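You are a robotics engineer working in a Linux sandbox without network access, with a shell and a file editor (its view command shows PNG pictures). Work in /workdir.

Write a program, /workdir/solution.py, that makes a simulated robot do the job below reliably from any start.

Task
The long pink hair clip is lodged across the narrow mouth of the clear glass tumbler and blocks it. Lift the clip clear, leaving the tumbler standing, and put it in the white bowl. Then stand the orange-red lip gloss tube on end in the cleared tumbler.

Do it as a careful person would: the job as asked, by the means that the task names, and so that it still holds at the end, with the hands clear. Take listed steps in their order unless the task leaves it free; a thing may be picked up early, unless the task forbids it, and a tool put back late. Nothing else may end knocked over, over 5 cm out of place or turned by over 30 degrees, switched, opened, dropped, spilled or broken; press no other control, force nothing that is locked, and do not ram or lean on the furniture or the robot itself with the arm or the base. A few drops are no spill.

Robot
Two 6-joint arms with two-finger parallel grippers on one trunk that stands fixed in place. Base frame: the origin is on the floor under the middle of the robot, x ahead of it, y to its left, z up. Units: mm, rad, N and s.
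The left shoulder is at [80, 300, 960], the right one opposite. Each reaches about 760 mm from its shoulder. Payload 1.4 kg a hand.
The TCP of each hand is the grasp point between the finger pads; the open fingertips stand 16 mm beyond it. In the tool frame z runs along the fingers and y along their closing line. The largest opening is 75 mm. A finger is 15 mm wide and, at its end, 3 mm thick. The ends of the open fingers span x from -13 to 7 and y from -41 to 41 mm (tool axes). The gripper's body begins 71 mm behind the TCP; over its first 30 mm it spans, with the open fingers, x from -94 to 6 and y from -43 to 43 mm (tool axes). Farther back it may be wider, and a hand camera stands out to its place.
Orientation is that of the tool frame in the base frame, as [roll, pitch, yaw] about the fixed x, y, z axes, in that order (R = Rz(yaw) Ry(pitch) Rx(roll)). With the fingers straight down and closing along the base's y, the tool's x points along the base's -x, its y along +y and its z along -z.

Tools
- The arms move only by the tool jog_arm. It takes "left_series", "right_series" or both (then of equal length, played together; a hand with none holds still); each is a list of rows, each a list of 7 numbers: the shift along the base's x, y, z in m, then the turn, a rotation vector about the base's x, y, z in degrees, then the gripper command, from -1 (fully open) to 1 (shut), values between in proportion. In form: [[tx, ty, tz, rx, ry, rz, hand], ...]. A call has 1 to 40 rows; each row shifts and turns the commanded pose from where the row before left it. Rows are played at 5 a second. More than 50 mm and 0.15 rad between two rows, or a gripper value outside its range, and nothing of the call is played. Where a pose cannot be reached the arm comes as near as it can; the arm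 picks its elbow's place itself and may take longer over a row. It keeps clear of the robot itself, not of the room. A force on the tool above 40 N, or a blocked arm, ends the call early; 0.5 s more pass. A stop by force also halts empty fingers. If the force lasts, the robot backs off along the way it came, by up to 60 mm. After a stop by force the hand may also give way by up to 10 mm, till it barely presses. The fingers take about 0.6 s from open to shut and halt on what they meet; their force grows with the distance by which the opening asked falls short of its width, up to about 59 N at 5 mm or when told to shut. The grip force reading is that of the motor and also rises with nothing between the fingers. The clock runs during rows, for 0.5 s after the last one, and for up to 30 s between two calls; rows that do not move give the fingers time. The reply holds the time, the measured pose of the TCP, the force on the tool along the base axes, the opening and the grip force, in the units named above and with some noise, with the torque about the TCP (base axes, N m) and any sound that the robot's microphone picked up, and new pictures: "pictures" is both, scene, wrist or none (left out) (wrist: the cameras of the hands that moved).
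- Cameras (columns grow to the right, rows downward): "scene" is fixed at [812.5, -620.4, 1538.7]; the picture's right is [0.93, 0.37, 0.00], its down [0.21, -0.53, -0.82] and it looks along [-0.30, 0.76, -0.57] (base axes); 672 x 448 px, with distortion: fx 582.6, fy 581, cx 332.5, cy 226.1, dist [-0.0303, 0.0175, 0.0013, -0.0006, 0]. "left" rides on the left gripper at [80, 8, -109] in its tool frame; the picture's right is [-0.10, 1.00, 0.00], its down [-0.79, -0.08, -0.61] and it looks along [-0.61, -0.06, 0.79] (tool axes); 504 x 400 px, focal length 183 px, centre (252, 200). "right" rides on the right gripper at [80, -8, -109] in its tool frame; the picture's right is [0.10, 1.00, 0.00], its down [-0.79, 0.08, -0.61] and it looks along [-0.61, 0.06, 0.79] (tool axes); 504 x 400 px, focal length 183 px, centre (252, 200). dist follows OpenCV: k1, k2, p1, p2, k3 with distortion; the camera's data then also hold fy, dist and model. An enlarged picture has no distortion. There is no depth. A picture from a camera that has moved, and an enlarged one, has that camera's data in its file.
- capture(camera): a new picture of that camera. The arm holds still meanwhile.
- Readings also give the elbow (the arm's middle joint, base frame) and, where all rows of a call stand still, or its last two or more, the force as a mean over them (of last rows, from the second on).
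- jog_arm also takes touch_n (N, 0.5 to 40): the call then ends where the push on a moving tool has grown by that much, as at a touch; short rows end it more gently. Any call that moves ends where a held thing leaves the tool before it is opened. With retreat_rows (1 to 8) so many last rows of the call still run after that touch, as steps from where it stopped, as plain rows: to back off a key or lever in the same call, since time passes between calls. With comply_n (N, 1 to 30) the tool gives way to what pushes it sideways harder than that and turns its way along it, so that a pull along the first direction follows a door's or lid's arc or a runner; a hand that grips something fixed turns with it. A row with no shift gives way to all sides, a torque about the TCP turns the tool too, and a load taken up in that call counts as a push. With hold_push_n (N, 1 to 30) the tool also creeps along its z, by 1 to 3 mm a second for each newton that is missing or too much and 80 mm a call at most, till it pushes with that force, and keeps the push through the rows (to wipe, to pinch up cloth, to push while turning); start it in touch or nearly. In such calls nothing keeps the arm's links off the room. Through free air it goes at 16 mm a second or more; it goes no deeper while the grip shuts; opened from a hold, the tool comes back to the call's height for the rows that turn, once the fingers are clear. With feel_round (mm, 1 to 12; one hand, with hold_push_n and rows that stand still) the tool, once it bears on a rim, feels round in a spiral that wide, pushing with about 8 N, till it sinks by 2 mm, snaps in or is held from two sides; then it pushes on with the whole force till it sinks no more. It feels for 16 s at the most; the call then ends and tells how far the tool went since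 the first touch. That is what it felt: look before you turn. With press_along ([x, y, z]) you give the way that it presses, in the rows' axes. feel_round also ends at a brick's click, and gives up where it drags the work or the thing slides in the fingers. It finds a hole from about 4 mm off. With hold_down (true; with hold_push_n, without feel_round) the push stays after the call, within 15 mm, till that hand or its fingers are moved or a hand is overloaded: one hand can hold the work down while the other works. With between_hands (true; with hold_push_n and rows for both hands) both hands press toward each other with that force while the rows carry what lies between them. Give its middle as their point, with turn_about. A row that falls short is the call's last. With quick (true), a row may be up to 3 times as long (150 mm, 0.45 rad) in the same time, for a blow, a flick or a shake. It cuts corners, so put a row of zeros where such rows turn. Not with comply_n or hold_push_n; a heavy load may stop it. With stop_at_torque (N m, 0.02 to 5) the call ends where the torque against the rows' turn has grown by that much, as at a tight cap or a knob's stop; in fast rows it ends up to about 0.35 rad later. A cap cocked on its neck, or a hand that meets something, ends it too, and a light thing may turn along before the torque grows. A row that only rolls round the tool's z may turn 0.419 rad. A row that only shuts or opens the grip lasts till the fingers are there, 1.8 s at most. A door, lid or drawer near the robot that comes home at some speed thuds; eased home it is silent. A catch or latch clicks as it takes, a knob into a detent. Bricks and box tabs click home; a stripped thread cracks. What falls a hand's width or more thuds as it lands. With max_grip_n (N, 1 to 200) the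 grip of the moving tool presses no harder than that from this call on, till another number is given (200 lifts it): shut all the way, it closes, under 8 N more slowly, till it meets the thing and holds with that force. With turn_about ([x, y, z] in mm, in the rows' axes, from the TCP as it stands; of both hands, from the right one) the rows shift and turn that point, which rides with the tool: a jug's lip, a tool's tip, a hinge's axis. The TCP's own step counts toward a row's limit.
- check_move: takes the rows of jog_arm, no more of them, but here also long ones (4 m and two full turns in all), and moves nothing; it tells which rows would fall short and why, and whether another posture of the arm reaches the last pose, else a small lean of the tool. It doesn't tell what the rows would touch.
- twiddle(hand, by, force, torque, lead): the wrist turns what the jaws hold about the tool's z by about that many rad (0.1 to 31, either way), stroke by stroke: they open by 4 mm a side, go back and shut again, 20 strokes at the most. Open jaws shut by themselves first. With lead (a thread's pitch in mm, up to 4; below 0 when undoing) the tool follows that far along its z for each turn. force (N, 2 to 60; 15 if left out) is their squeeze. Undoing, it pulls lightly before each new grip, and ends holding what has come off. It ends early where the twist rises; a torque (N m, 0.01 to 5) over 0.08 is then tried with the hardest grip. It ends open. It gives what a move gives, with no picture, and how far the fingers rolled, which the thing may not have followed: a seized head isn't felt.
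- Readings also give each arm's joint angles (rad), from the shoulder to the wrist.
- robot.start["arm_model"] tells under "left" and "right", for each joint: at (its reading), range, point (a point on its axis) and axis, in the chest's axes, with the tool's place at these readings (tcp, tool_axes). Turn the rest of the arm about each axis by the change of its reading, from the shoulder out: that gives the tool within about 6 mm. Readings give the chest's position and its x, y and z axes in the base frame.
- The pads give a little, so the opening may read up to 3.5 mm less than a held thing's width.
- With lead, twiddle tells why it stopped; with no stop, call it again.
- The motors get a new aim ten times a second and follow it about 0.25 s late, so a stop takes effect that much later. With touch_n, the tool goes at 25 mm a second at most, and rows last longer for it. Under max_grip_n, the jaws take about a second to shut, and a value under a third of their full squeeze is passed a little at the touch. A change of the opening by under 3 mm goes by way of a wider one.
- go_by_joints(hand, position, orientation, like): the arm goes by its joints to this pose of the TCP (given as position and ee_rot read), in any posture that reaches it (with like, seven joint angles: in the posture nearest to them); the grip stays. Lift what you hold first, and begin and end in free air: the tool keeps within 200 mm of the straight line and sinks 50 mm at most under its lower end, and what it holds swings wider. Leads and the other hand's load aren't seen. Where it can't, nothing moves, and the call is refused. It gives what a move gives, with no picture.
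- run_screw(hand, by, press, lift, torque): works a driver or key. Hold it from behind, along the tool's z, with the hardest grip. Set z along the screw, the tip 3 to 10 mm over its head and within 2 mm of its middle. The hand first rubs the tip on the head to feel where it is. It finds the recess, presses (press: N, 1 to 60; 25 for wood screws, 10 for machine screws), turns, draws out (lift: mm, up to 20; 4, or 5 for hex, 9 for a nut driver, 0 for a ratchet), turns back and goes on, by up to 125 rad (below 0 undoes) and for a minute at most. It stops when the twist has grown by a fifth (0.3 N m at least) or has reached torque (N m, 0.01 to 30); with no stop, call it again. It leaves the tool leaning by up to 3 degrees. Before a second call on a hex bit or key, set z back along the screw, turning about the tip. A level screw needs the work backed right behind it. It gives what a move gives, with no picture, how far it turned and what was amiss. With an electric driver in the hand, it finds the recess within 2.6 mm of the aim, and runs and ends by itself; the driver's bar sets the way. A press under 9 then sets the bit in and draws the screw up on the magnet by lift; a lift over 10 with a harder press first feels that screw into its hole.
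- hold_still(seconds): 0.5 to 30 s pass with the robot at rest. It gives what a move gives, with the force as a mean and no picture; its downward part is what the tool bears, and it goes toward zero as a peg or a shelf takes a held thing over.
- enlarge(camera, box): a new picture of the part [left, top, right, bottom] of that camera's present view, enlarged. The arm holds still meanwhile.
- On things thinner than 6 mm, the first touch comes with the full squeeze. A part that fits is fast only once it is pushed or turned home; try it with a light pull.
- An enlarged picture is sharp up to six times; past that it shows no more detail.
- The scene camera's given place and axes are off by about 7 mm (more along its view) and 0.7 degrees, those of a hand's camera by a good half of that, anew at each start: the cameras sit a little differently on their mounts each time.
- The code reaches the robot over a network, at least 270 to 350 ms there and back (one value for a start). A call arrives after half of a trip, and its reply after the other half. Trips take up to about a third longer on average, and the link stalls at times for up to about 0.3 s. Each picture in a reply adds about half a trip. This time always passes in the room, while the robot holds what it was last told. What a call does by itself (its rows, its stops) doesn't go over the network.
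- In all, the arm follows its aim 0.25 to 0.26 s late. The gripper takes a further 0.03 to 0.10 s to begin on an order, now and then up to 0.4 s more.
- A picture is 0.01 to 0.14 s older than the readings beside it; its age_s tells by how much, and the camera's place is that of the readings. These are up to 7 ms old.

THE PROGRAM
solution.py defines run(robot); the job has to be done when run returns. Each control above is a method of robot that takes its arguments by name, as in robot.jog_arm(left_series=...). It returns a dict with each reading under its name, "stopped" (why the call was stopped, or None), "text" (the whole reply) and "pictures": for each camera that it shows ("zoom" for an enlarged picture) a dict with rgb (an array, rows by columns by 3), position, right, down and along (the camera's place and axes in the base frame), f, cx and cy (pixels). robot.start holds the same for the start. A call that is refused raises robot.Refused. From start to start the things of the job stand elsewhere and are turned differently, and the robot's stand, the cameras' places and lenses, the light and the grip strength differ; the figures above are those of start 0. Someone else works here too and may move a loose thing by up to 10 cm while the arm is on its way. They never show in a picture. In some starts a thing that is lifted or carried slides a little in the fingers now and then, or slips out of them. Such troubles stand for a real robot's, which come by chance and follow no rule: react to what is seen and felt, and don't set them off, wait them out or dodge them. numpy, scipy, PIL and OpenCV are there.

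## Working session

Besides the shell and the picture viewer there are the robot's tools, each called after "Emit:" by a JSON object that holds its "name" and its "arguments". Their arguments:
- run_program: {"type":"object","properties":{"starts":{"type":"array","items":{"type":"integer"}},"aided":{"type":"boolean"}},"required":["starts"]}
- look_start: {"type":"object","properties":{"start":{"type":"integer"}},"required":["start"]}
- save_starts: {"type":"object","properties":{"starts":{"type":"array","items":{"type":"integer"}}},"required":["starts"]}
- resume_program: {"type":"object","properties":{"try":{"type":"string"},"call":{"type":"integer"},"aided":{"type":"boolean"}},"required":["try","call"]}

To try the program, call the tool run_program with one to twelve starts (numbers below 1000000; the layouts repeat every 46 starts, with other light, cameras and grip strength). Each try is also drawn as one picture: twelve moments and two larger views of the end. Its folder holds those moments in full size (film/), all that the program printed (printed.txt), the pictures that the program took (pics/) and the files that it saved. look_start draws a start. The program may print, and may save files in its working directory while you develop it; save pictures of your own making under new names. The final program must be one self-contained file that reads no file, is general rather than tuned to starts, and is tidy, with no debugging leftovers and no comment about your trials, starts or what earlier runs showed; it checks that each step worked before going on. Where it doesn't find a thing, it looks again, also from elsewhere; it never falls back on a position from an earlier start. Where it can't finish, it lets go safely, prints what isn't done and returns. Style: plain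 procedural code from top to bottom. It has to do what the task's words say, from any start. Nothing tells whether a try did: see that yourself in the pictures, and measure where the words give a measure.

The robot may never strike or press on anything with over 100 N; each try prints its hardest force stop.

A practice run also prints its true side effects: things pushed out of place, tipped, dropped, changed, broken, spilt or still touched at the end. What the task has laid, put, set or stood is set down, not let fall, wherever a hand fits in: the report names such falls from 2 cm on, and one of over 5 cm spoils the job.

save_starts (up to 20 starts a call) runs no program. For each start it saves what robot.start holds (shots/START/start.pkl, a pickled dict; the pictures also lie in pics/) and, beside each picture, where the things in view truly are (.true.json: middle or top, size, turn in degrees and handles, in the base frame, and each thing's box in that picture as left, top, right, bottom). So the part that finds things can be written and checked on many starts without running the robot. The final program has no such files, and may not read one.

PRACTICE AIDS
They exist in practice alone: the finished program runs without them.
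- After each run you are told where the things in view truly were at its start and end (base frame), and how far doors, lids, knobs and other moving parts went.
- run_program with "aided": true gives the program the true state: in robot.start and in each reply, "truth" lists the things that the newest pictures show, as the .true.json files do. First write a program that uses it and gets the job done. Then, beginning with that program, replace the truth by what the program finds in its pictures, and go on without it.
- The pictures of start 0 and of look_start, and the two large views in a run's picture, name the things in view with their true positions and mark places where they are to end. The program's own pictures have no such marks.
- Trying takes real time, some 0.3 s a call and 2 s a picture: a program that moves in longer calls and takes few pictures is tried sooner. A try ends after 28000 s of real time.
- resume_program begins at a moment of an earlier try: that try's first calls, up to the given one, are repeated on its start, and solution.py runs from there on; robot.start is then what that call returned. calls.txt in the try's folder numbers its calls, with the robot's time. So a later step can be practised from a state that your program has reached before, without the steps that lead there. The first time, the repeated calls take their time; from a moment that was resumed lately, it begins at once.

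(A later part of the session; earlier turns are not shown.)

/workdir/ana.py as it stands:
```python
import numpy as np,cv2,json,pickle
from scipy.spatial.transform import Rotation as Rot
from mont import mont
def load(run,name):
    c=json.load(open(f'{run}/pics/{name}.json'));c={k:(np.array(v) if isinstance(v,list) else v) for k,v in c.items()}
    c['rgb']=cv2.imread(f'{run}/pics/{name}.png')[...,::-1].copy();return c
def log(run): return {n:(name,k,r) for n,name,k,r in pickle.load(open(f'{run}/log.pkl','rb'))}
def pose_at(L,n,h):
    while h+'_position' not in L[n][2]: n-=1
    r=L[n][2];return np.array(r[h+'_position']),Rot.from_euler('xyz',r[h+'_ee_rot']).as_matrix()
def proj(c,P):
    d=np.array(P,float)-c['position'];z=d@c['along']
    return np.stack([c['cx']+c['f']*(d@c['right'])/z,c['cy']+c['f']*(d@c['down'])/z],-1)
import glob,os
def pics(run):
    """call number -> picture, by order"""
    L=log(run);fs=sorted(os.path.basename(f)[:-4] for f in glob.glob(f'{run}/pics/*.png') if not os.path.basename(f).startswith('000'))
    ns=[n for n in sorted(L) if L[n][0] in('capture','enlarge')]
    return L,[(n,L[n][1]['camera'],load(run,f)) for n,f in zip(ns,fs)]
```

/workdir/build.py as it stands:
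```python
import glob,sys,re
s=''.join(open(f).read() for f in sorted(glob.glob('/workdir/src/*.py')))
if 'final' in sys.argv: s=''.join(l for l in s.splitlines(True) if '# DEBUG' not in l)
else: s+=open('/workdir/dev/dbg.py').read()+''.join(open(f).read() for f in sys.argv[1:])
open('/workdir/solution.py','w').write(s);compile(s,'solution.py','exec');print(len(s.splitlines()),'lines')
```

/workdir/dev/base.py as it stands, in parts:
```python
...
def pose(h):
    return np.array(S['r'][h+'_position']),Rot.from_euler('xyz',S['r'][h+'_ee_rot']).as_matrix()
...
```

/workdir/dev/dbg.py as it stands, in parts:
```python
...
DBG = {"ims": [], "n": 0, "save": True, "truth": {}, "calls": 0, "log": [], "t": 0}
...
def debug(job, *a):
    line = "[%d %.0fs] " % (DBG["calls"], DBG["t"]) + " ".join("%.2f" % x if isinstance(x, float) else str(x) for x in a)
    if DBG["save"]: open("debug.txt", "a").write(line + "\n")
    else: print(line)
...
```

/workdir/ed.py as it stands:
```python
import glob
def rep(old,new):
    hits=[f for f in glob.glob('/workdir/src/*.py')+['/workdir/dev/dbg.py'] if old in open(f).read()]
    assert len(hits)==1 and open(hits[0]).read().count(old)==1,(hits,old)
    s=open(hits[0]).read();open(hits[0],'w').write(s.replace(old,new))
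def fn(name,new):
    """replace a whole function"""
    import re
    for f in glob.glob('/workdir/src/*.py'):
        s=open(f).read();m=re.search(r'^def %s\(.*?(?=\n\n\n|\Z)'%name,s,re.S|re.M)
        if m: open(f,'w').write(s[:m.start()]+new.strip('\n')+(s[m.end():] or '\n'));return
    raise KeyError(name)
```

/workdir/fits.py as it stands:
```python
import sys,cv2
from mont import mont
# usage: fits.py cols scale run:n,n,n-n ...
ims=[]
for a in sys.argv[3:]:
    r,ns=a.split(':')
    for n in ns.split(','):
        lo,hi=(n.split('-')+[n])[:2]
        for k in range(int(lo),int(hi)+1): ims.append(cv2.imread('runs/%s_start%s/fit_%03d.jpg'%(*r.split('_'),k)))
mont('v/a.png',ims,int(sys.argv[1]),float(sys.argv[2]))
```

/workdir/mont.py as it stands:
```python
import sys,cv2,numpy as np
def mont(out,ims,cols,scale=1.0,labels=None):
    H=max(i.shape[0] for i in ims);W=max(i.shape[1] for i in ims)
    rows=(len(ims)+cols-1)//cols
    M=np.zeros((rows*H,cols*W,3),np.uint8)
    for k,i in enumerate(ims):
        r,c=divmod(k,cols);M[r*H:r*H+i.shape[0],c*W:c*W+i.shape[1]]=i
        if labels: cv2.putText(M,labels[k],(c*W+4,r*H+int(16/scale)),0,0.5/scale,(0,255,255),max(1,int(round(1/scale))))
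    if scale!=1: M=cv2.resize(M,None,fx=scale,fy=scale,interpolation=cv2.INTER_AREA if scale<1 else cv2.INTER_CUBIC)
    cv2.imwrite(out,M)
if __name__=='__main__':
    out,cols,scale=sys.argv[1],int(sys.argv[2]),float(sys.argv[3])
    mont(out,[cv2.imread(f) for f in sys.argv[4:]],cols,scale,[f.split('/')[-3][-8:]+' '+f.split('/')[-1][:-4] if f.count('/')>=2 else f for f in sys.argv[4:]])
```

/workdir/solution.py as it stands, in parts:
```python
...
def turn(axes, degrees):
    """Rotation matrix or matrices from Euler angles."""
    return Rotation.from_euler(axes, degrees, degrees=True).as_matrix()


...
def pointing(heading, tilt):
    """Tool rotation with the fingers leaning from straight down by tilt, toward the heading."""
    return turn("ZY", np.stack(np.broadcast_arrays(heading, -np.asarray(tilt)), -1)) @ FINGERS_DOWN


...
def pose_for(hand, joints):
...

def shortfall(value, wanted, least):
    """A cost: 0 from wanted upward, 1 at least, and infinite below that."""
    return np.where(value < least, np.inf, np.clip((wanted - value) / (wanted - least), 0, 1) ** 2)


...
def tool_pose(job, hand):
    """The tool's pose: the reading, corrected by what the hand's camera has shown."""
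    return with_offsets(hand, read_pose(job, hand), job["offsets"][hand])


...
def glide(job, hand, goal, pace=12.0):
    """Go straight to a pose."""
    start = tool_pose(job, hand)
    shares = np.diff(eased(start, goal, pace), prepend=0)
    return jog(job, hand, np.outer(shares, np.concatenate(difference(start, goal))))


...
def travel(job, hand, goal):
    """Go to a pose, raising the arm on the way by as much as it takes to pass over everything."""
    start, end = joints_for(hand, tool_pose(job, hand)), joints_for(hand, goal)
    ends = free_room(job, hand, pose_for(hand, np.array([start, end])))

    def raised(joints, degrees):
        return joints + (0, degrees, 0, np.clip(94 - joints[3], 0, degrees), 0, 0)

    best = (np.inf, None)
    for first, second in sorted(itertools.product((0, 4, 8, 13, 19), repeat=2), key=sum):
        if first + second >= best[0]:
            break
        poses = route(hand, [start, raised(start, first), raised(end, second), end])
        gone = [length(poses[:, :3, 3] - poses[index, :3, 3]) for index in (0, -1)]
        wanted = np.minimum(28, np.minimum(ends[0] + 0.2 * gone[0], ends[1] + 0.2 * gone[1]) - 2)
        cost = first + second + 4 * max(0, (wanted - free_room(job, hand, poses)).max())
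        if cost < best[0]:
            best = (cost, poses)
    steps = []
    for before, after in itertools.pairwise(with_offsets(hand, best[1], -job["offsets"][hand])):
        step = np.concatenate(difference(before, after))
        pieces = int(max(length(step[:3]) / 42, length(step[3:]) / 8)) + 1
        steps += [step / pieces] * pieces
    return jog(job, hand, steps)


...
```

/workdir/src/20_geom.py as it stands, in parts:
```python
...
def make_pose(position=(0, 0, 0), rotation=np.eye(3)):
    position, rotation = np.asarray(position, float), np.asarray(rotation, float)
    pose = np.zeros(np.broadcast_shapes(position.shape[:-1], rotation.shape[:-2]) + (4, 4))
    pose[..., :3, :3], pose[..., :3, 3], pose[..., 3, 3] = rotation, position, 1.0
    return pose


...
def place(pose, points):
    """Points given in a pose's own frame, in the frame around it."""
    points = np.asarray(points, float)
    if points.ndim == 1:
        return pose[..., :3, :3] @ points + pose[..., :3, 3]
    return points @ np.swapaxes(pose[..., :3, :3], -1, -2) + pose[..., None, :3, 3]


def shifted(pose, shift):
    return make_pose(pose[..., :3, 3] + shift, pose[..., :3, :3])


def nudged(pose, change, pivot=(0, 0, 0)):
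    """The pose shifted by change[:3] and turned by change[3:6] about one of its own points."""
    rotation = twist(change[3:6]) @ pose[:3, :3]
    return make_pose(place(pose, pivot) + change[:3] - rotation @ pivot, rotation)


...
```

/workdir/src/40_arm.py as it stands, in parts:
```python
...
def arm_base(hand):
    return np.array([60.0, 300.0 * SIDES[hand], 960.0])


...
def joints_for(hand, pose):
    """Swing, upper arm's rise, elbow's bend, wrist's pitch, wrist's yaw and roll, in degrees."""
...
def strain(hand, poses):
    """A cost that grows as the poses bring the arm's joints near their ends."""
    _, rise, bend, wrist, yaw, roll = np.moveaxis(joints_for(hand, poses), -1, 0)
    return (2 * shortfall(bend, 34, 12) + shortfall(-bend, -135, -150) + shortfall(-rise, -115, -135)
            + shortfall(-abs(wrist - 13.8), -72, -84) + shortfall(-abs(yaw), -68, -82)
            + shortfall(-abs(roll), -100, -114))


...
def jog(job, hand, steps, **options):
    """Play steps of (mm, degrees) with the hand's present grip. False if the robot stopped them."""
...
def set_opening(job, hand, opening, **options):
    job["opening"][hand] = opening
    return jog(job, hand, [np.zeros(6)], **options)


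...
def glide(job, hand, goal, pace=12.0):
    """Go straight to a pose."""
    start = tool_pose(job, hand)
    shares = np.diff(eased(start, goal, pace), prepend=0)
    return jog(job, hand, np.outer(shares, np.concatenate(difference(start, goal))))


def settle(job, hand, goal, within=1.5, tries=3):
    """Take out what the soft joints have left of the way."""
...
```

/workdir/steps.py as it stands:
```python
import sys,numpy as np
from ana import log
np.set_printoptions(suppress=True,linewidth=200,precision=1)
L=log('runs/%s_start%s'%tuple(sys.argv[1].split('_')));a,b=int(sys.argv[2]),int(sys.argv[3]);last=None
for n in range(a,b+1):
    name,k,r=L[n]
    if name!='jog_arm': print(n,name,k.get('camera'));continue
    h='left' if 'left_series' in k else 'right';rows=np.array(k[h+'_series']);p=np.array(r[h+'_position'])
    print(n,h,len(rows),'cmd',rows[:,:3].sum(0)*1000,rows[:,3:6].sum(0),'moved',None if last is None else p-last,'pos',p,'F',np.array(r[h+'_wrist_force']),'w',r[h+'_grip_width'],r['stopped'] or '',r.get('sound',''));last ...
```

```bash
cd /workdir && cat > tr.py <<'EOF'
import sys,numpy as np
from ana import log
N={'clip':'banana hair clip','tube':'lip gloss tube','bowl':'mixing dish','tumbler':'tumbler'}
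for t in sys.argv[2:]:
    L=log('runs/%s_start%s'%tuple(t.split('_')));last=None;print('==',t)
    for n,(name,k,r) in L.items():
        for x in r.get('truth',[]):
            if x['name']==N[sys.argv[1]]:
                v=(x['centre'],x['yaw'],x['tilt'])
                if v!=last: print('   (prev %s)'%(ln if last else ''),n,name,v)
                last=v;ln=n
EOF
python3 tr.py bowl 012_72 012_63 012_60; python3 steps.py 012_72 37 56 | cut -c1-150; python3 tr.py tube 012_57;python3 steps.py 012_57 72 100 | cut -c1-150 | grep -B2 -A6 stopped; python3 fits.py 4 0.8 012_72:22,23,24 012_63:20,21,22,23,24
```

```text
== 012_72
   (prev ) 0 start ([647.0, 82.0, 843.0], 165.0, 0)
   (prev 48) 49 jog_arm ([649.0, 76.0, 843.0], 157.0, 0)
   (prev 51) 52 jog_arm ([649.0, 75.0, 843.0], 156.0, 1)
   (prev 52) 53 jog_arm ([648.0, 74.0, 844.0], 154.0, 3)
   (prev 53) 54 jog_arm ([649.0, 74.0, 843.0], 154.0, 0)
== 012_63
   (prev ) 0 start ([732.0, 204.0, 843.0], -16.0, 0)
   (prev 48) 49 jog_arm ([736.0, 204.0, 843.0], -24.0, 1)
   (prev 51) 52 jog_arm ([736.0, 204.0, 843.0], -24.0, 0)
== 012_60
   (prev ) 0 start ([583.0, 142.0, 843.0], 45.0, 0)
   (prev 36) 37 jog_arm ([581.0, 142.0, 846.0], 51.0, 9)
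   (prev 37) 38 jog_arm ([585.0, 144.0, 843.0], 51.0, 1)
   (prev 38) 39 enlarge ([585.0, 144.0, 843.0], 52.0, 0)
37 left 6 cmd [  4.4 -13.9 -22.3] [-3.1 -7.9 -0.8] moved None pos [657.3  67.2 905.2] F [ 0.1  0.7 -0.5] w 21.3  
38 left 3 cmd [ 1.1 -0.1 12.3] [-0.3 -1.5 -0.3] moved [ 1.7 -0.8  8.2] pos [659.   66.4 913.4] F [ 6.4 -2.5 -1. ] w 21.3  
39 left 3 cmd [ -0.7   0.7 -35. ] [ 0.2 -0.3 -0.1] moved [  0.3  -0.4 -23.8] pos [659.3  66.  889.6] F [ 6.4 -2.3 -0.3] w 21.3  
40 left 3 cmd [ -0.9   1.1 -25.6] [0.4 1.  0.1] moved [  0.    0.  -10.2] pos [659.3  66.  879.4] F [ 0.6 -0.5  1.7] w 21.3  
41 left 2 cmd [ -0.9   1.1 -15.4] [0.7 1.4 0.2] moved [ -2.7   1.6 -22. ] pos [656.6  67.6 857.4] F [-6.5  2.4  0.7] w 21.3  
42 left 1 cmd [ 1.9 -0.6 -3.5] [-0.2 -0.5 -0.1] moved [ 2.5 -0.8 -1.4] pos [659.1  66.8 856. ] F [ 2.6 -1.4  0.8] w 21.3  
43 left 1 cmd [-0.6  0.3 -3.5] [-0.2 -0.  -0.2] moved [ 0.8 -0.8 -1.6] pos [659.9  66.  854.4] F [-0.8  0.   1.3] w 21.3  
44 left 1 cmd [-1.4  1.1 -3.5] [0.  0.4 0.1] moved [ 0.3  0.3 -0.4] pos [660.2  66.3 854. ] F [-8.   3.3  1.5] w 21.3  
45 left 1 cmd [-1.7  0.8 -3.5] [ 0.   0.5 -0.1] moved [ 0.5  0.4 -0.2] pos [660.7  66.7 853.8] F [-2.8  0.7  2.6] w 21.3  
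46 left 1 cmd [-2.2  0.4 -3.5] [ 0.2  0.6 -0. ] moved [ 0.3 -0.2 -0.5] pos [661.   66.5 853.3] F [-2.6  0.6  3. ] w 21.3  
47 left 1 cmd [0.  0.  5.4] [0. 0. 0.] moved [0.2 0.6 0.7] pos [661.2  67.1 854. ] F [ 5.6 -1.5  1.2] w 21.3  
48 enlarge scene
49 left 1 cmd [0. 0. 0.] [0. 0. 0.] moved [-1.6  0.3 -2.3] pos [659.6  67.4 851.7] F [ 2.7 -0.6  1.6] w 41.4  
50 left 2 cmd [0. 0. 0.] [0. 0. 0.] moved [-0.1  0.1 -0.1] pos [659.5  67.5 851.6] F [ 1.8 -1.5  0.7] w 41.4  
51 enlarge scene
52 left 1 cmd [0. 0. 8.] [0. 0. 0.] moved [-2.3  1.5 -2.1] pos [657.2  69.  849.5] F [-0.9  0.7 -0.5] w 41.4  
53 left 1 cmd [0. 0. 8.] [0. 0. 0.] moved [-3.3  0.7 -1.5] pos [653.9  69.7 848. ] F [-0.8 -0.2 -2. ] w 41.4  
54 left 1 cmd [0. 0. 8.] [0. 0. 0.] moved [-1.8  0.9  4. ] pos [652.1  70.6 852. ] F [ 3.1 -0.9 -2.9] w 41.4  
55 left 7 cmd [-22.2   9.3  74.2] [0. 0. 0.] moved [-22.    7.3  74.5] pos [630.1  77.9 926.5] F [-0.7  0.2 -3.4] w 41.4  
56 left 6 cmd [-59.6  22.8  66.4] [2.9 7.8 3.3] moved [-56.9  23.7  70.2] pos [573.2 101.6 996.7] F [ 3.4 -1.2 -1.1] w 41.4  
== 012_57
   (prev ) 0 start ([690.0, -120.0, 850.0], -180.0, 0)
   (prev 71) 72 jog_arm ([692.0, -117.0, 850.0], 179.0, 1)
   (prev 72) 73 jog_arm ([688.0, -115.0, 878.0], 179.0, 1)
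   (prev 74) 75 enlarge ([688.0, -116.0, 878.0], 179.0, 1)
   (prev 75) 76 jog_arm ([685.0, -115.0, 850.0], 170.0, 0)
   (prev 107) 108 jog_arm ([685.0, -116.0, 850.0], 170.0, 1)
   (prev 108) 109 jog_arm ([681.0, -113.0, 863.0], 170.0, 2)
   (prev 109) 110 jog_arm ([686.0, -117.0, 893.0], 170.0, 1)
   (prev 110) 111 jog_arm ([684.0, -115.0, 880.0], 170.0, 1)
   (prev 113) 114 jog_arm ([611.0, 229.0, 1015.0], 168.0, 3)
   (prev 118) 119 jog_arm ([609.0, 231.0, 965.0], 168.0, 1)
   (prev 119) 120 jog_arm ([609.0, 232.0, 929.0], 168.0, 1)
   (prev 120) 121 jog_arm ([608.0, 233.0, 895.0], 168.0, 0)
   (prev 121) 122 jog_arm ([609.0, 233.0, 874.0], 168.0, 0)
   (prev 122) 123 jog_arm ([609.0, 233.0, 869.0], 168.0, 0)
   (prev 123) 124 jog_arm ([609.0, 233.0, 868.0], 168.0, 0)
   (prev 124) 125 jog_arm ([608.0, 233.0, 864.0], 168.0, 0)
   (prev 125) 126 jog_arm ([610.0, 233.0, 862.0], 168.0, 1)
   (prev 126) 127 jog_arm ([612.0, 233.0, 862.0], 168.0, 1)
   (prev 131) 132 jog_arm ([612.0, 233.0, 862.0], 168.0, 0)
74 left 2 cmd [0. 0. 0.] [0. 0. 0.] moved [0.1 0.1 0. ] pos [ 689.5 -119.5  953.6] F [-3.   3.3  0.1] w 26.5  
75 enlarge left
76 left 34 cmd [-84.8 354.4 109.9] [-0.3 -1.2 -2.5] moved [-12.4   8.1  59.8] pos [ 677.1 -111.4 1013.4] F [ 4.9 -3.3  0.4] w 0.1 stopped in row 8 (le
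77 left 2 cmd [0. 0. 0.] [0. 0. 0.] moved [ 0.   0.  -0.4] pos [ 677.1 -111.4 1013. ] F [ 1.7 -0.1  0.6] w 0.1  
78 left 1 cmd [0. 0. 0.] [0. 0. 0.] moved [-0.7  0.4  6.8] pos [ 676.4 -111.  1019.8] F [-2.4  2.   0.2] w 19.8  
79 left 2 cmd [0. 0. 0.] [0. 0. 0.] moved [0. 0. 0.] pos [ 676.4 -111.  1019.8] F [-3.2  2.   0. ] w 19.8  
80 enlarge scene
81 left 1 cmd [0. 0. 8.] [0. 0. 0.] moved [-0.8  0.8 -7.8] pos [ 675.6 -110.2 1012. ] F [ 0.6 -0.5 -0.4] w 19.8  
82 left 1 cmd [0. 0. 8.] [0. 0. 0.] moved [ 0.1 -0.5 -2.1] pos [ 675.7 -110.7 1009.9] F [ 0.4 -1.4 -1.4] w 19.8  
```

View /workdir/v/a.png

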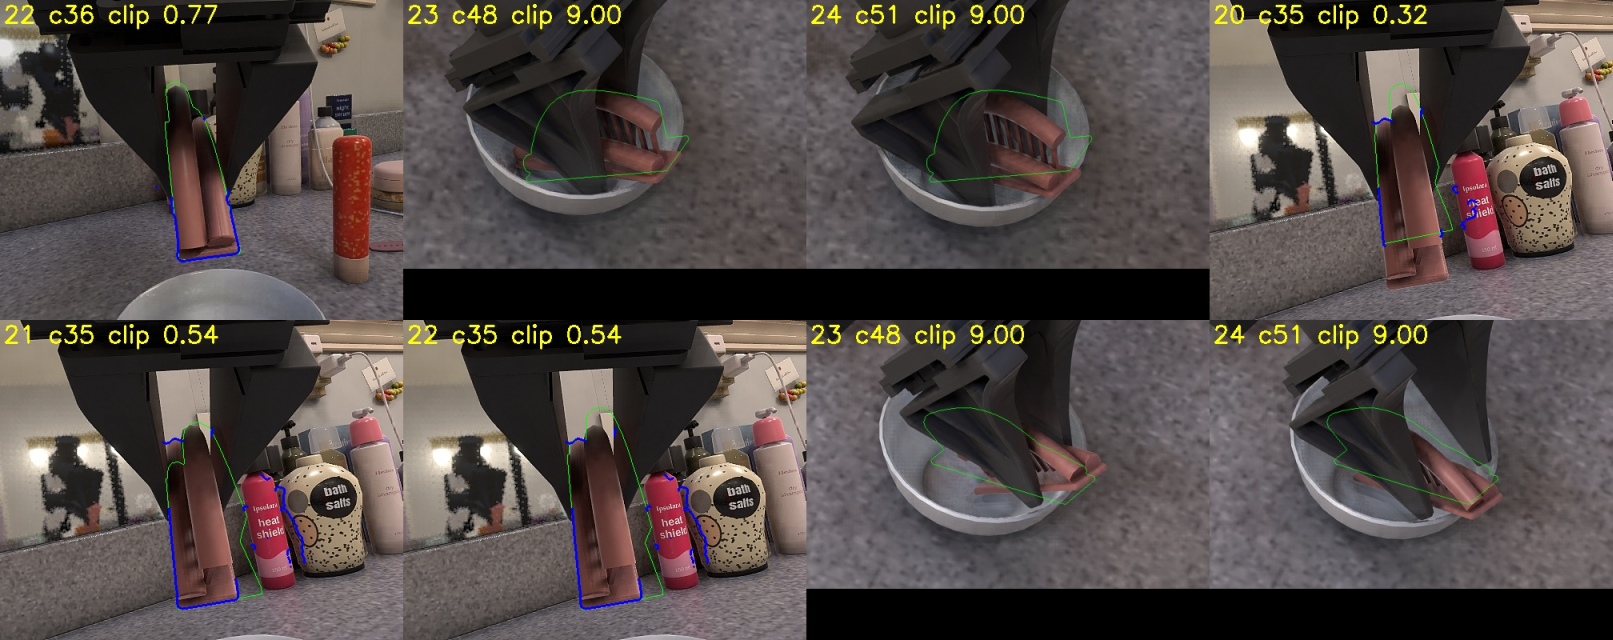

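```bash
cd /workdir && python3 - <<'EOF'
from ana import log
import numpy as np, solution as S, glob
np.set_printoptions(suppress=True,linewidth=200,precision=1)
L=log('runs/012_start60')
for n in (35,37,38): 
    r=L[n][2];print(n,r['time_s'],[l for l in r['text'].split('\n') if not l.startswith(('right','chest','truth'))][:12])
print([ (j['range']) for j in L[0][2]['arm_model']['left']['joints']] if 'joints' in L[0][2]['arm_model']['left'] else L[0][2]['arm_model']['left'])
def P(r,h): return S.make_pose(r[h+'_position'],S.Rotation.from_euler('xyz',r[h+'_ee_rot']).as_matrix())
def over(h,p):
    x,y,hh=S.place(p,S.WRIST_IN_TOOL)-S.arm_base(h);j=S.joints_for(h,p);pitch=np.radians(j[1]-j[2]-j[3])
    return np.hypot(np.hypot(x,y)-20-74*np.cos(pitch),hh-74*np.sin(pitch))-516.3
lags=[]
for run in sorted(glob.glob('runs/009*')+glob.glob('runs/01*')):
    L=log(run);cmd={h:P(L[0][2],h) for h in S.SIDES};out=[]
    for n,(name,k,r) in L.items():
        if name=='jog_arm':
            h='left' if 'left_series' in k else 'right';o=-999
            for row in k[h+'_series']:
                cmd[h]=S.nudged(cmd[h],np.r_[np.array(row[:3])*1000,row[3:6]]);o=max(o,over(h,cmd[h]))
            if o>-2.8 and np.abs(np.array(k[h+'_series'])[:,:6]).sum()>0: out.append((n,round(o),round(over(h,P(r,h)))))
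            if r['stopped']: cmd[h]=P(r,h)
            lags.append(np.r_[cmd[h][:3,3]-P(r,h)[:3,3],over(h,cmd[h])-over(h,P(r,h))])
    if out: print(run,out)
print(np.percentile(lags,[1,10,50,90,99],axis=0))
EOF
```

```text
35 53.6 ['time_s: 53.6', 'left_position: [596.5, 136.5, 951.7]', 'left_ee_rot: [-3.117, 0.821, -2.957]', 'left_wrist_force: [-5.5, 2.3, -1.2]', 'left_mean force: [-5.61, 2.93, -0.95]', 'left_torque: [0.01, 0.07, -0.03]', 'left_grip_width: 21.0', 'left_grip_force: 21.1', 'left_joint angles: [0.375, 0.639, 0.0, 1.251, 0.504, 1.948, 0.4]', 'left_elbow: [226.9, 234.5, 1173.1]', "left joints allow a turn about the tool's z of: [2.443, -1.571]"]
37 59.1 ['time_s: 59.1', 'left_position: [607.8, 147.2, 964.5]', 'left_ee_rot: [-2.693, 0.269, -2.519]', 'left_wrist_force: [3.6, -0.3, -1.2]', 'left_torque: [-0.04, 0.02, -0.07]', 'left_grip_width: 20.9', 'left_grip_force: 21.1', 'left_joint angles: [0.18, 1.005, 0.0, 0.466, 1.166, 1.44, 0.775]', 'left_elbow: [299.9, 256.4, 1100.5]', "left joints allow a turn about the tool's z of: [0.0, -1.222]", 'stops so far: 1, the hardest at 40 N', 'stopped in row 18 (left hand): the force on the tool passed its limit at 40 N (the readings are from after the stop); the commanded pose is now the measured one']
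38 60.6 ['time_s: 60.6', 'left_position: [590.8, 149.9, 925.7]', 'left_ee_rot: [-2.782, 0.18, -2.539]', 'left_wrist_force: [6.3, -1.2, 0.8]', 'left_mean force: [-22.52, 4.03, -12.27]', 'left_torque: [-0.03, 0.14, -0.02]', 'left_grip_width: 20.9', 'left_grip_force: 26.0', 'left_joint angles: [0.18, 1.028, 0.0, 0.546, 1.187, 1.438, 0.775]', 'left_elbow: [301.1, 255.9, 1097.5]', "left joints allow a turn about the tool's z of: [0.175, -1.222]", 'stops so far: 2, the hardest at 40 N']
{'at': [0.00419, 0.46321, 0.0, 1.63031, 1.04004, 1.56469, -0.00559], 'range': [[-2.58309, 3.01942], [-1.53589, 2.05949], [0.0, 0.0], [0.03491, 3.05433], [-1.53589, 1.53589], [0.03491, 3.10669], [-2.05949, 2.05949]], 'point': [[60.0, 300.0, -40.9], [80.0, 299.9, 0.0], [80.0, 299.9, 0.0], [197.9, 299.4, 236.2], [440.2, 298.4, 165.9], [480.3, 298.3, 92.2], [441.1, 298.2, 56.6]], 'axis': [[0.0, 0.0, -1.0], [0.0041, 1.0, 0.0], [0.0, 0.0, 0.0], [0.0041, 1.0, 0.0], [0.0041, 1.0, 0.0], [1.0, -0.0041, 0.0082], [-0.0082, 0.0062, 0.9999]], 'slides': [False, False, False, False, False, False, False], 'tcp': [398.2, 297.8, -74.8], 'tool_axes': [[-0.9999, 0.0096, -0.0082], [0.0097, 0.9999, -0.0061], [0.0082, -0.0062, -0.9999]]}
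runs/009_start3 [(27, -2, -2)]
runs/009_start6 [(29, -1, -1), (33, -1, -17)]
runs/010_start15 [(32, -3, -3), (63, -3, -2), (67, -1, -1), (68, 1, 0), (71, 1, -146)]
runs/010_start32 [(25, 6, 0), (26, 13, 0), (27, 20, 0), (30, 22, -32), (34, 5, -20), (35, 5, -17), (36, 1, -31), (48, -2, -33), (52, -2, -76)]
runs/011_start12 [(66, 3, 0), (71, 2, -13)]
runs/011_start13 [(30, 1, -1), (32, 1, -34), (36, 1, 0), (40, 1, 0), (44, 1, -7)]
runs/011_start16 [(34, 0, 0), (38, 0, -16), (42, 0, 0), (46, 0, -15), (50, 0, -1), (54, 3, 0), (58, 2, -4), (59, 1, -3), (60, 0, -3), (61, -1, -9), (219, 4, -1), (224, 4, -5), (225, 2, -3), (226, 1, -5), (227, -2, -15)]
runs/011_start27 [(39, 1, -1), (40, 3, 0), (41, 4, 0), (44, 4, -19), (61, 0, -2), (63, 0, -26), (67, 0, -1), (71, 0, -4), (82, 4, -1), (83, 3, -38), (174, 12, 0), (179, 34, 0), (184, 33, -8), (185, 28, -8), (186, 24, -21), (187, 14, -28), (188, 9, -32), (189, 8, -33), (190, 7, -33), (191, 7, -34), (192, 7, -34), (193, 7, -34), (194, 6, -34), (195, 6, -34), (196, 6, -34), (201, 7, -34), (202, 8, -32), (203, 7, -47), (206, -2, -25), (208, -2, -74)]
runs/011_start29 [(131, 1, 0), (135, 2, 0), (139, -1, -10)]
runs/011_start38 [(32, -1, -2), (36, 3, 0), (40, 2, -6)]
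runs/012_start57 [(73, -2, -1), (76, -2, -1), (81, 1, 0), (82, 3, 0), (83, 6, 0), (84, 5, -6), (85, 0, -26)]
runs/012_start60 [(37, 2, -4)]
runs/012_start63 [(32, -1, 0), (36, -2, -7)]
runs/012_start64 [(34, 1, 0), (38, 0, -1), (42, -2, -1), (46, -3, -6)]
runs/012_start65 [(30, -1, -2), (34, -1, -7)]
runs/012_start66 [(34, 1, 0), (38, -1, -3)]
runs/012_start71 [(68, 0, -5), (69, 0, -7), (70, 0, -6), (73, 1, -163)]
runs/012_start72 [(33, -1, -2)]
[[ -9.2  -6.9 -20.2  -2.8]
 [ -2.7  -2.7  -9.8  -1.2]
 [  0.4  -0.   -1.6   0.3]
 [  2.9   2.1  12.9   3.4]
 [ 42.9  41.2  29.   24.9]]
```

```bash
cd /workdir && ls runs/012_start60/film; python3 - <<'EOF'
from ana import log
import numpy as np, solution as S, glob,cv2
from mont import mont
np.set_printoptions(suppress=True,linewidth=200,precision=1)
L=log('runs/012_start60')
def P(r,h): return S.make_pose(r[h+'_position'],S.Rotation.from_euler('xyz',r[h+'_ee_rot']).as_matrix())
p=P(L[35][2],'left')
for row in L[37][1]['left_series'][::1]:
    p=S.nudged(p,np.r_[np.array(row[:3])*1000,row[3:6]]);print(p[:3,3],S.joints_for('left',p))
for n in (36,37,38,39):
    print(n,[(x['name'],x['centre'],x.get('tilt'),x.get('foot_top_z')) for x in L[n][2].get('truth',[]) if x['name'] in('banana hair clip','mixing dish')],L[n][2].get('sound'))
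fs=sorted(glob.glob('runs/012_start60/film/*'))
mont('v/a.png',[cv2.resize(cv2.imread(fs[5]),(600,400))]+[cv2.resize(cv2.imread('runs/012_start60/fit_%03d.jpg'%k),(600,400)) for k in (22,25)],3,0.9)
EOF
```

```text
00_0s.png
01_6s.png
02_14s.png
03_28s.png
04_39s.png
05_59s.png
06_70s.png
07_87s.png
08_102s.png
09_119s.png
10_142s.png
11_154s.png
[596.9 136.5 951.9] [-21.5  53.2  57.6  42.9  21.4 -23.1]
[598.2 136.4 952.3] [-21.2  52.7  56.3  44.   20.8 -23.6]
[600.1 136.5 953.1] [-20.8  51.7  54.1  46.   19.7 -24.4]
[602.4 136.6 954.3] [-20.2  50.5  51.2  48.6  18.2 -25.5]
[604.8 137.  955.7] [-19.5  48.9  47.6  51.8  16.4 -26.9]
[606.8 137.7 957.5] [-18.6  47.1  43.4  55.5  14.3 -28.5]
[608.1 138.9 959.6] [-17.7  45.2  38.7  59.6  12.  -30.2]
[608.6 140.3 961.9] [-16.7  43.   33.8  64.    9.6 -32.1]
[608.1 142.2 964.5] [-15.7  40.9  28.7  68.5   7.  -34. ]
[606.5 144.3 967.1] [-14.6  38.7  23.5  73.    4.5 -35.9]
[603.9 146.5 969.9] [-13.6  36.6  18.6  77.4   2.  -37.7]
[600.7 148.7 972.5] [-12.7  34.6  13.9  81.5  -0.3 -39.5]
[597.2 150.8 975. ] [-11.8  32.8   9.7  85.2  -2.4 -41.1]
[593.6 152.7 977.2] [-11.1  31.3   6.1  88.4  -4.2 -42.4]
[590.3 154.3 979. ] [-10.5  30.    3.2  91.   -5.6 -43.5]
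[587.8 155.4 980.3] [-10.1  29.1   1.   92.9  -6.7 -44.3]
[586.1 156.1 981.1] [ -9.8  28.8   0.3  93.8  -7.4 -44.8]
[585.5 156.4 981.4] [ -9.7  29.1   0.8  93.7  -7.6 -45. ]
36 [('banana hair clip', [596.0, 146.0, 921.0], 66, [875.0, 967.0]), ('mixing dish', [583.0, 142.0, 843.0], 0, [820.0, 866.0])] None
37 [('banana hair clip', [560.0, 151.0, 887.0], 29, [859.0, 915.0]), ('mixing dish', [581.0, 142.0, 846.0], 9, [813.0, 880.0])] None
38 [('banana hair clip', [559.0, 151.0, 888.0], 29, [860.0, 916.0]), ('mixing dish', [585.0, 144.0, 843.0], 1, [819.0, 868.0])] None
39 [('banana hair clip', [562.0, 151.0, 889.0], 30, [861.0, 917.0]), ('mixing dish', [585.0, 144.0, 843.0], 0, [820.0, 866.0])] None
```

View /workdir/v/a.png

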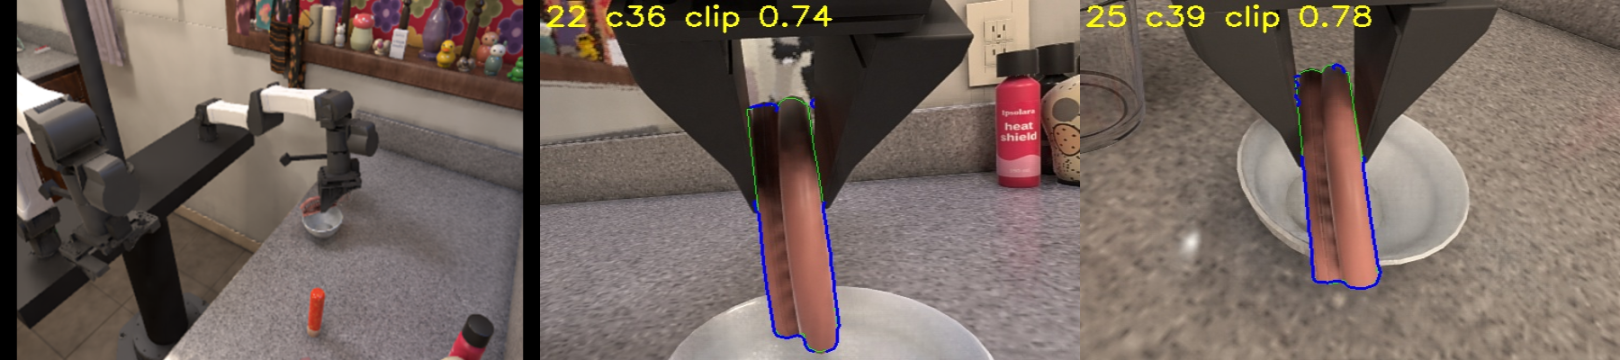

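```bash
cd /workdir && cat > /tmp/e.py <<'EOF'
from ed import *
rep('''def shortfall(value''','''def short_of_stretch(joints, bend):
    """Joints for nearly the same pose, drawn in as far as it takes to keep this bend in the elbow."""
    return joints + max(bend - joints[2], 0) * np.array([0, 0.5, 1, -0.5, 0, 0])


def shortfall(value''')
rep('''    """Go straight to a pose."""
    start = tool_pose(job, hand)
''','''    """Go straight to a pose."""
    start, goal = tool_pose(job, hand), pose_for(hand, short_of_stretch(joints_for(hand, goal), 12))
''')
rep('''start, end = joints_for(hand, tool_pose(job, hand)), joints_for(hand, goal)''','''start, end = joints_for(hand, tool_pose(job, hand)), short_of_stretch(joints_for(hand, goal), 20)''')
EOF
PYTHONPATH=/workdir python3 /tmp/e.py && python3 build.py && python3 - <<'EOF'
import solution as S,numpy as np
rng=np.random.default_rng(0);m=0
for i in range(500):
    p=S.make_pose((rng.uniform(400,700),rng.uniform(-100,400),rng.uniform(850,1050)),S.pointing(rng.uniform(-90,90),rng.uniform(0,85))@S.turn('z',rng.uniform(-90,90)))
    j=S.joints_for('left',p)
    if j[2]>12: m=max(m,abs(S.pose_for('left',j)-p).max())
print(m)
EOF
grep -B12 -A6 "fit.*tumbler" runs/012_start74/debug.txt | sed -E 's/ +/ /g' | tail -32 | cut -c1-150 | grep -v "  down\| down [0-9]*\.[0-9]"
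```

```text
1647 lines
4.547473508864641e-13
[58 79s] PLAN tube right tumbler 0.09 open 53 [ 2. 1. 98.] tilt 60 side 0 bend 39 | tilt 60 side 0 bend 66 [527. 97. 835.] [0. 0.]
[61 87s] mount right [ 81.2 -7. -109. ] 0.84
[63 92s] fit 30 right tumbler 0.78 at [515. 92. 866.] lean 0.0 err [ 1.7 -5. -0.2] true tilt 0 foot 820.0
[65 96s] fit 31 right tube 0.96 at [695. -67. 849.] lean 0.0 err [ 4.8 3.1 -1.4] true tilt 0 foot 820.0
[65 96s] PLAN tube right tumbler 0.09 open 52 [ 2. 1. 98.] tilt 60 side -0 bend 39 | tilt 60 side -0 bend 66 [513. 100. 832.] [0. 0.]
[67 99s] fit 32 right tube 0.98 at [696. -68. 850.] lean 0.0 err [ 6.5 1.7 -0.1] true tilt 0 foot 820.0
[69 102s] fit 33 right tube 0.98 at [696. -68. 850.] lean 0.0 err [ 5.9 1.8 -0.2] true tilt 0 foot 820.0
[74 107s] before closing 34 at [696. -68. 850.] lean 0.0 err [ 5.9 1.8 -0.2] true tilt 0 foot 820.0 off goal [ 0.6 -0.5 -1.7] [-0.1 -0.1 0.2]
[75 110s] closed 25.80 30.40
[80 116s] held 37 0.95 w 25.70 moved [-0.6 -2.2 0.3] [0. 0. 0.] at [696. -71. 881.] lean 0.6 err [6.1 3.4 0.8] true tilt 1 foot 849.0
[80 116s] release cost 0.00
[82 121s] fit 38 scene tumbler 0.63 at [528. 93. 866.] lean 0.0 err [15. -4.4 0. ] true tilt 0 foot 820.0
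[84 126s] fit 39 right tumbler 0.85 at [514. 97. 866.] lean 0.0 err [0.7 0.2 0.3] true tilt 0 foot 820.0
[86 128s] held 42 0.98 w 25.70 moved [-0.1 0.1 -0.4] [0. 0. 0.] at [545. -0. 925.] lean 15.2 err [ 2.4 1.7 -1.2] true tilt 15 foot 893.0
[86 128s] release cost 0.00
[88 133s] fit 43 right tumbler 0.40 at [517. 99. 866.] lean 0.0 err [ 3.6 2.1 -0.1] true tilt 0 foot 820.0
[90 135s] held 46 0.97 w 25.70 moved [-0.1 -0. -0.1] [0. 0. 0.] at [516. 93. 989.] lean 0.6 err [2.5 2.4 0.6] true tilt 2 foot 958.0
[91 135s] held 47 0.76 w 25.70 moved [-0.2 -0.4 0.3] [ 0.5 -0.8 -0.9] at [517. 93. 989.] lean 1.7 err [3.8 1.6 0.6] true tilt 2 foot 958.0
[91 135s] release cost 0.00
[103 150s] down 48 at [518. 100. 862.] lean 0.6 err [4.3 1. 0.2] true tilt 0 foot 832.0 off goal [1.2 0.6 0.4] [ 0.2 -0.5 -0.2]
[106 153s] released 49 at [518. 100. 862.] lean 0.6 err [4.3 1. 0.2] true tilt 0 foot 832.0
[111 161s] fit 50 right tube 0.92 at [515. 98. 861.] lean 2.5 err [ 0.5 -0.7 -0.9] true tilt 0 foot 832.0
[113 163s] fit 51 right tumbler 0.75 at [511. 96. 866.] lean 0.0 err [-1.7 -1.1 0.4] true tilt 0 foot 820.0
[115 169s] pink share scene 0.67 at [685. 46. 870.] lean 40.1 err [ 23.9 -16.5 13.6] true tilt 30 foot 824.0 dyaw 8
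```

```bash
cd /workdir && cat > dev/drop.py <<'EOF'


MODES = {(611, 231): "A", (562, 296): "B", (511, 209): "C", (627, 255): "D", (571, 181): "E", (577, 246): "B2", (620, 338): "C2", (574, 325): "D2", (531, 269): "A", (665, 277): "A", (521, 244): "D3", (513, 97): "B"}
_pick_up, _let_go = pick_up, let_go
def mode():
    c = {t["name"]: t for t in DBG["log"][0][3]["truth"]}["tumbler"]["centre"]
    return None if DBG.get("dropped") else MODES.get((int(c[0]), int(c[1])))
def pick_up(job, name, plan):
    ok = _pick_up(job, name, plan); m = mode(); hand = plan["hand"]
    if ok and m and m[0] in {"clip": "ABC", "tube": "D"}[name]:
        DBG["dropped"] = True
        tool = tool_pose(job, hand); pose = tool @ job["held"][hand][1]
        if m[0] == "B":
            goals = [nudged(tool, np.r_[0, 0, -8, pose[:3, 0] * a]) for a in (50, -50)]
            settle(job, hand, min(goals, key=lambda g: strain(hand, g)), 3)
        if m[0] == "C": settle(job, hand, shifted(tool, (20, -48, -20) if m == "C" else (45, -20, -20)), 4)
        if m[0] == "D": settle(job, hand, nudged(tool, np.r_[0, 0, -15, {"D": (-22, 0, 0), "D2": (0, -22, 0), "D3": (12, 18, 0)}[m]]), 4)
        set_opening(job, hand, 60); jog(job, hand, np.zeros((4, 6)))
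        glide(job, hand, shifted(tool_pose(job, hand), (-30, 0, 60))); set_opening(job, hand, 0)
        debug(job, "DROPPED", m)
    return ok
def let_go(job, hand):
    if mode() == "E" and job["held"][hand][0] == "tube":
        DBG["dropped"] = True
        settle(job, hand, nudged(tool_pose(job, hand), np.r_[0, 12, 8, -17, 0, 0]), 2)
    _let_go(job, hand)
EOF
python3 build.py dev/drop.py
```

```text
1673 lines
```

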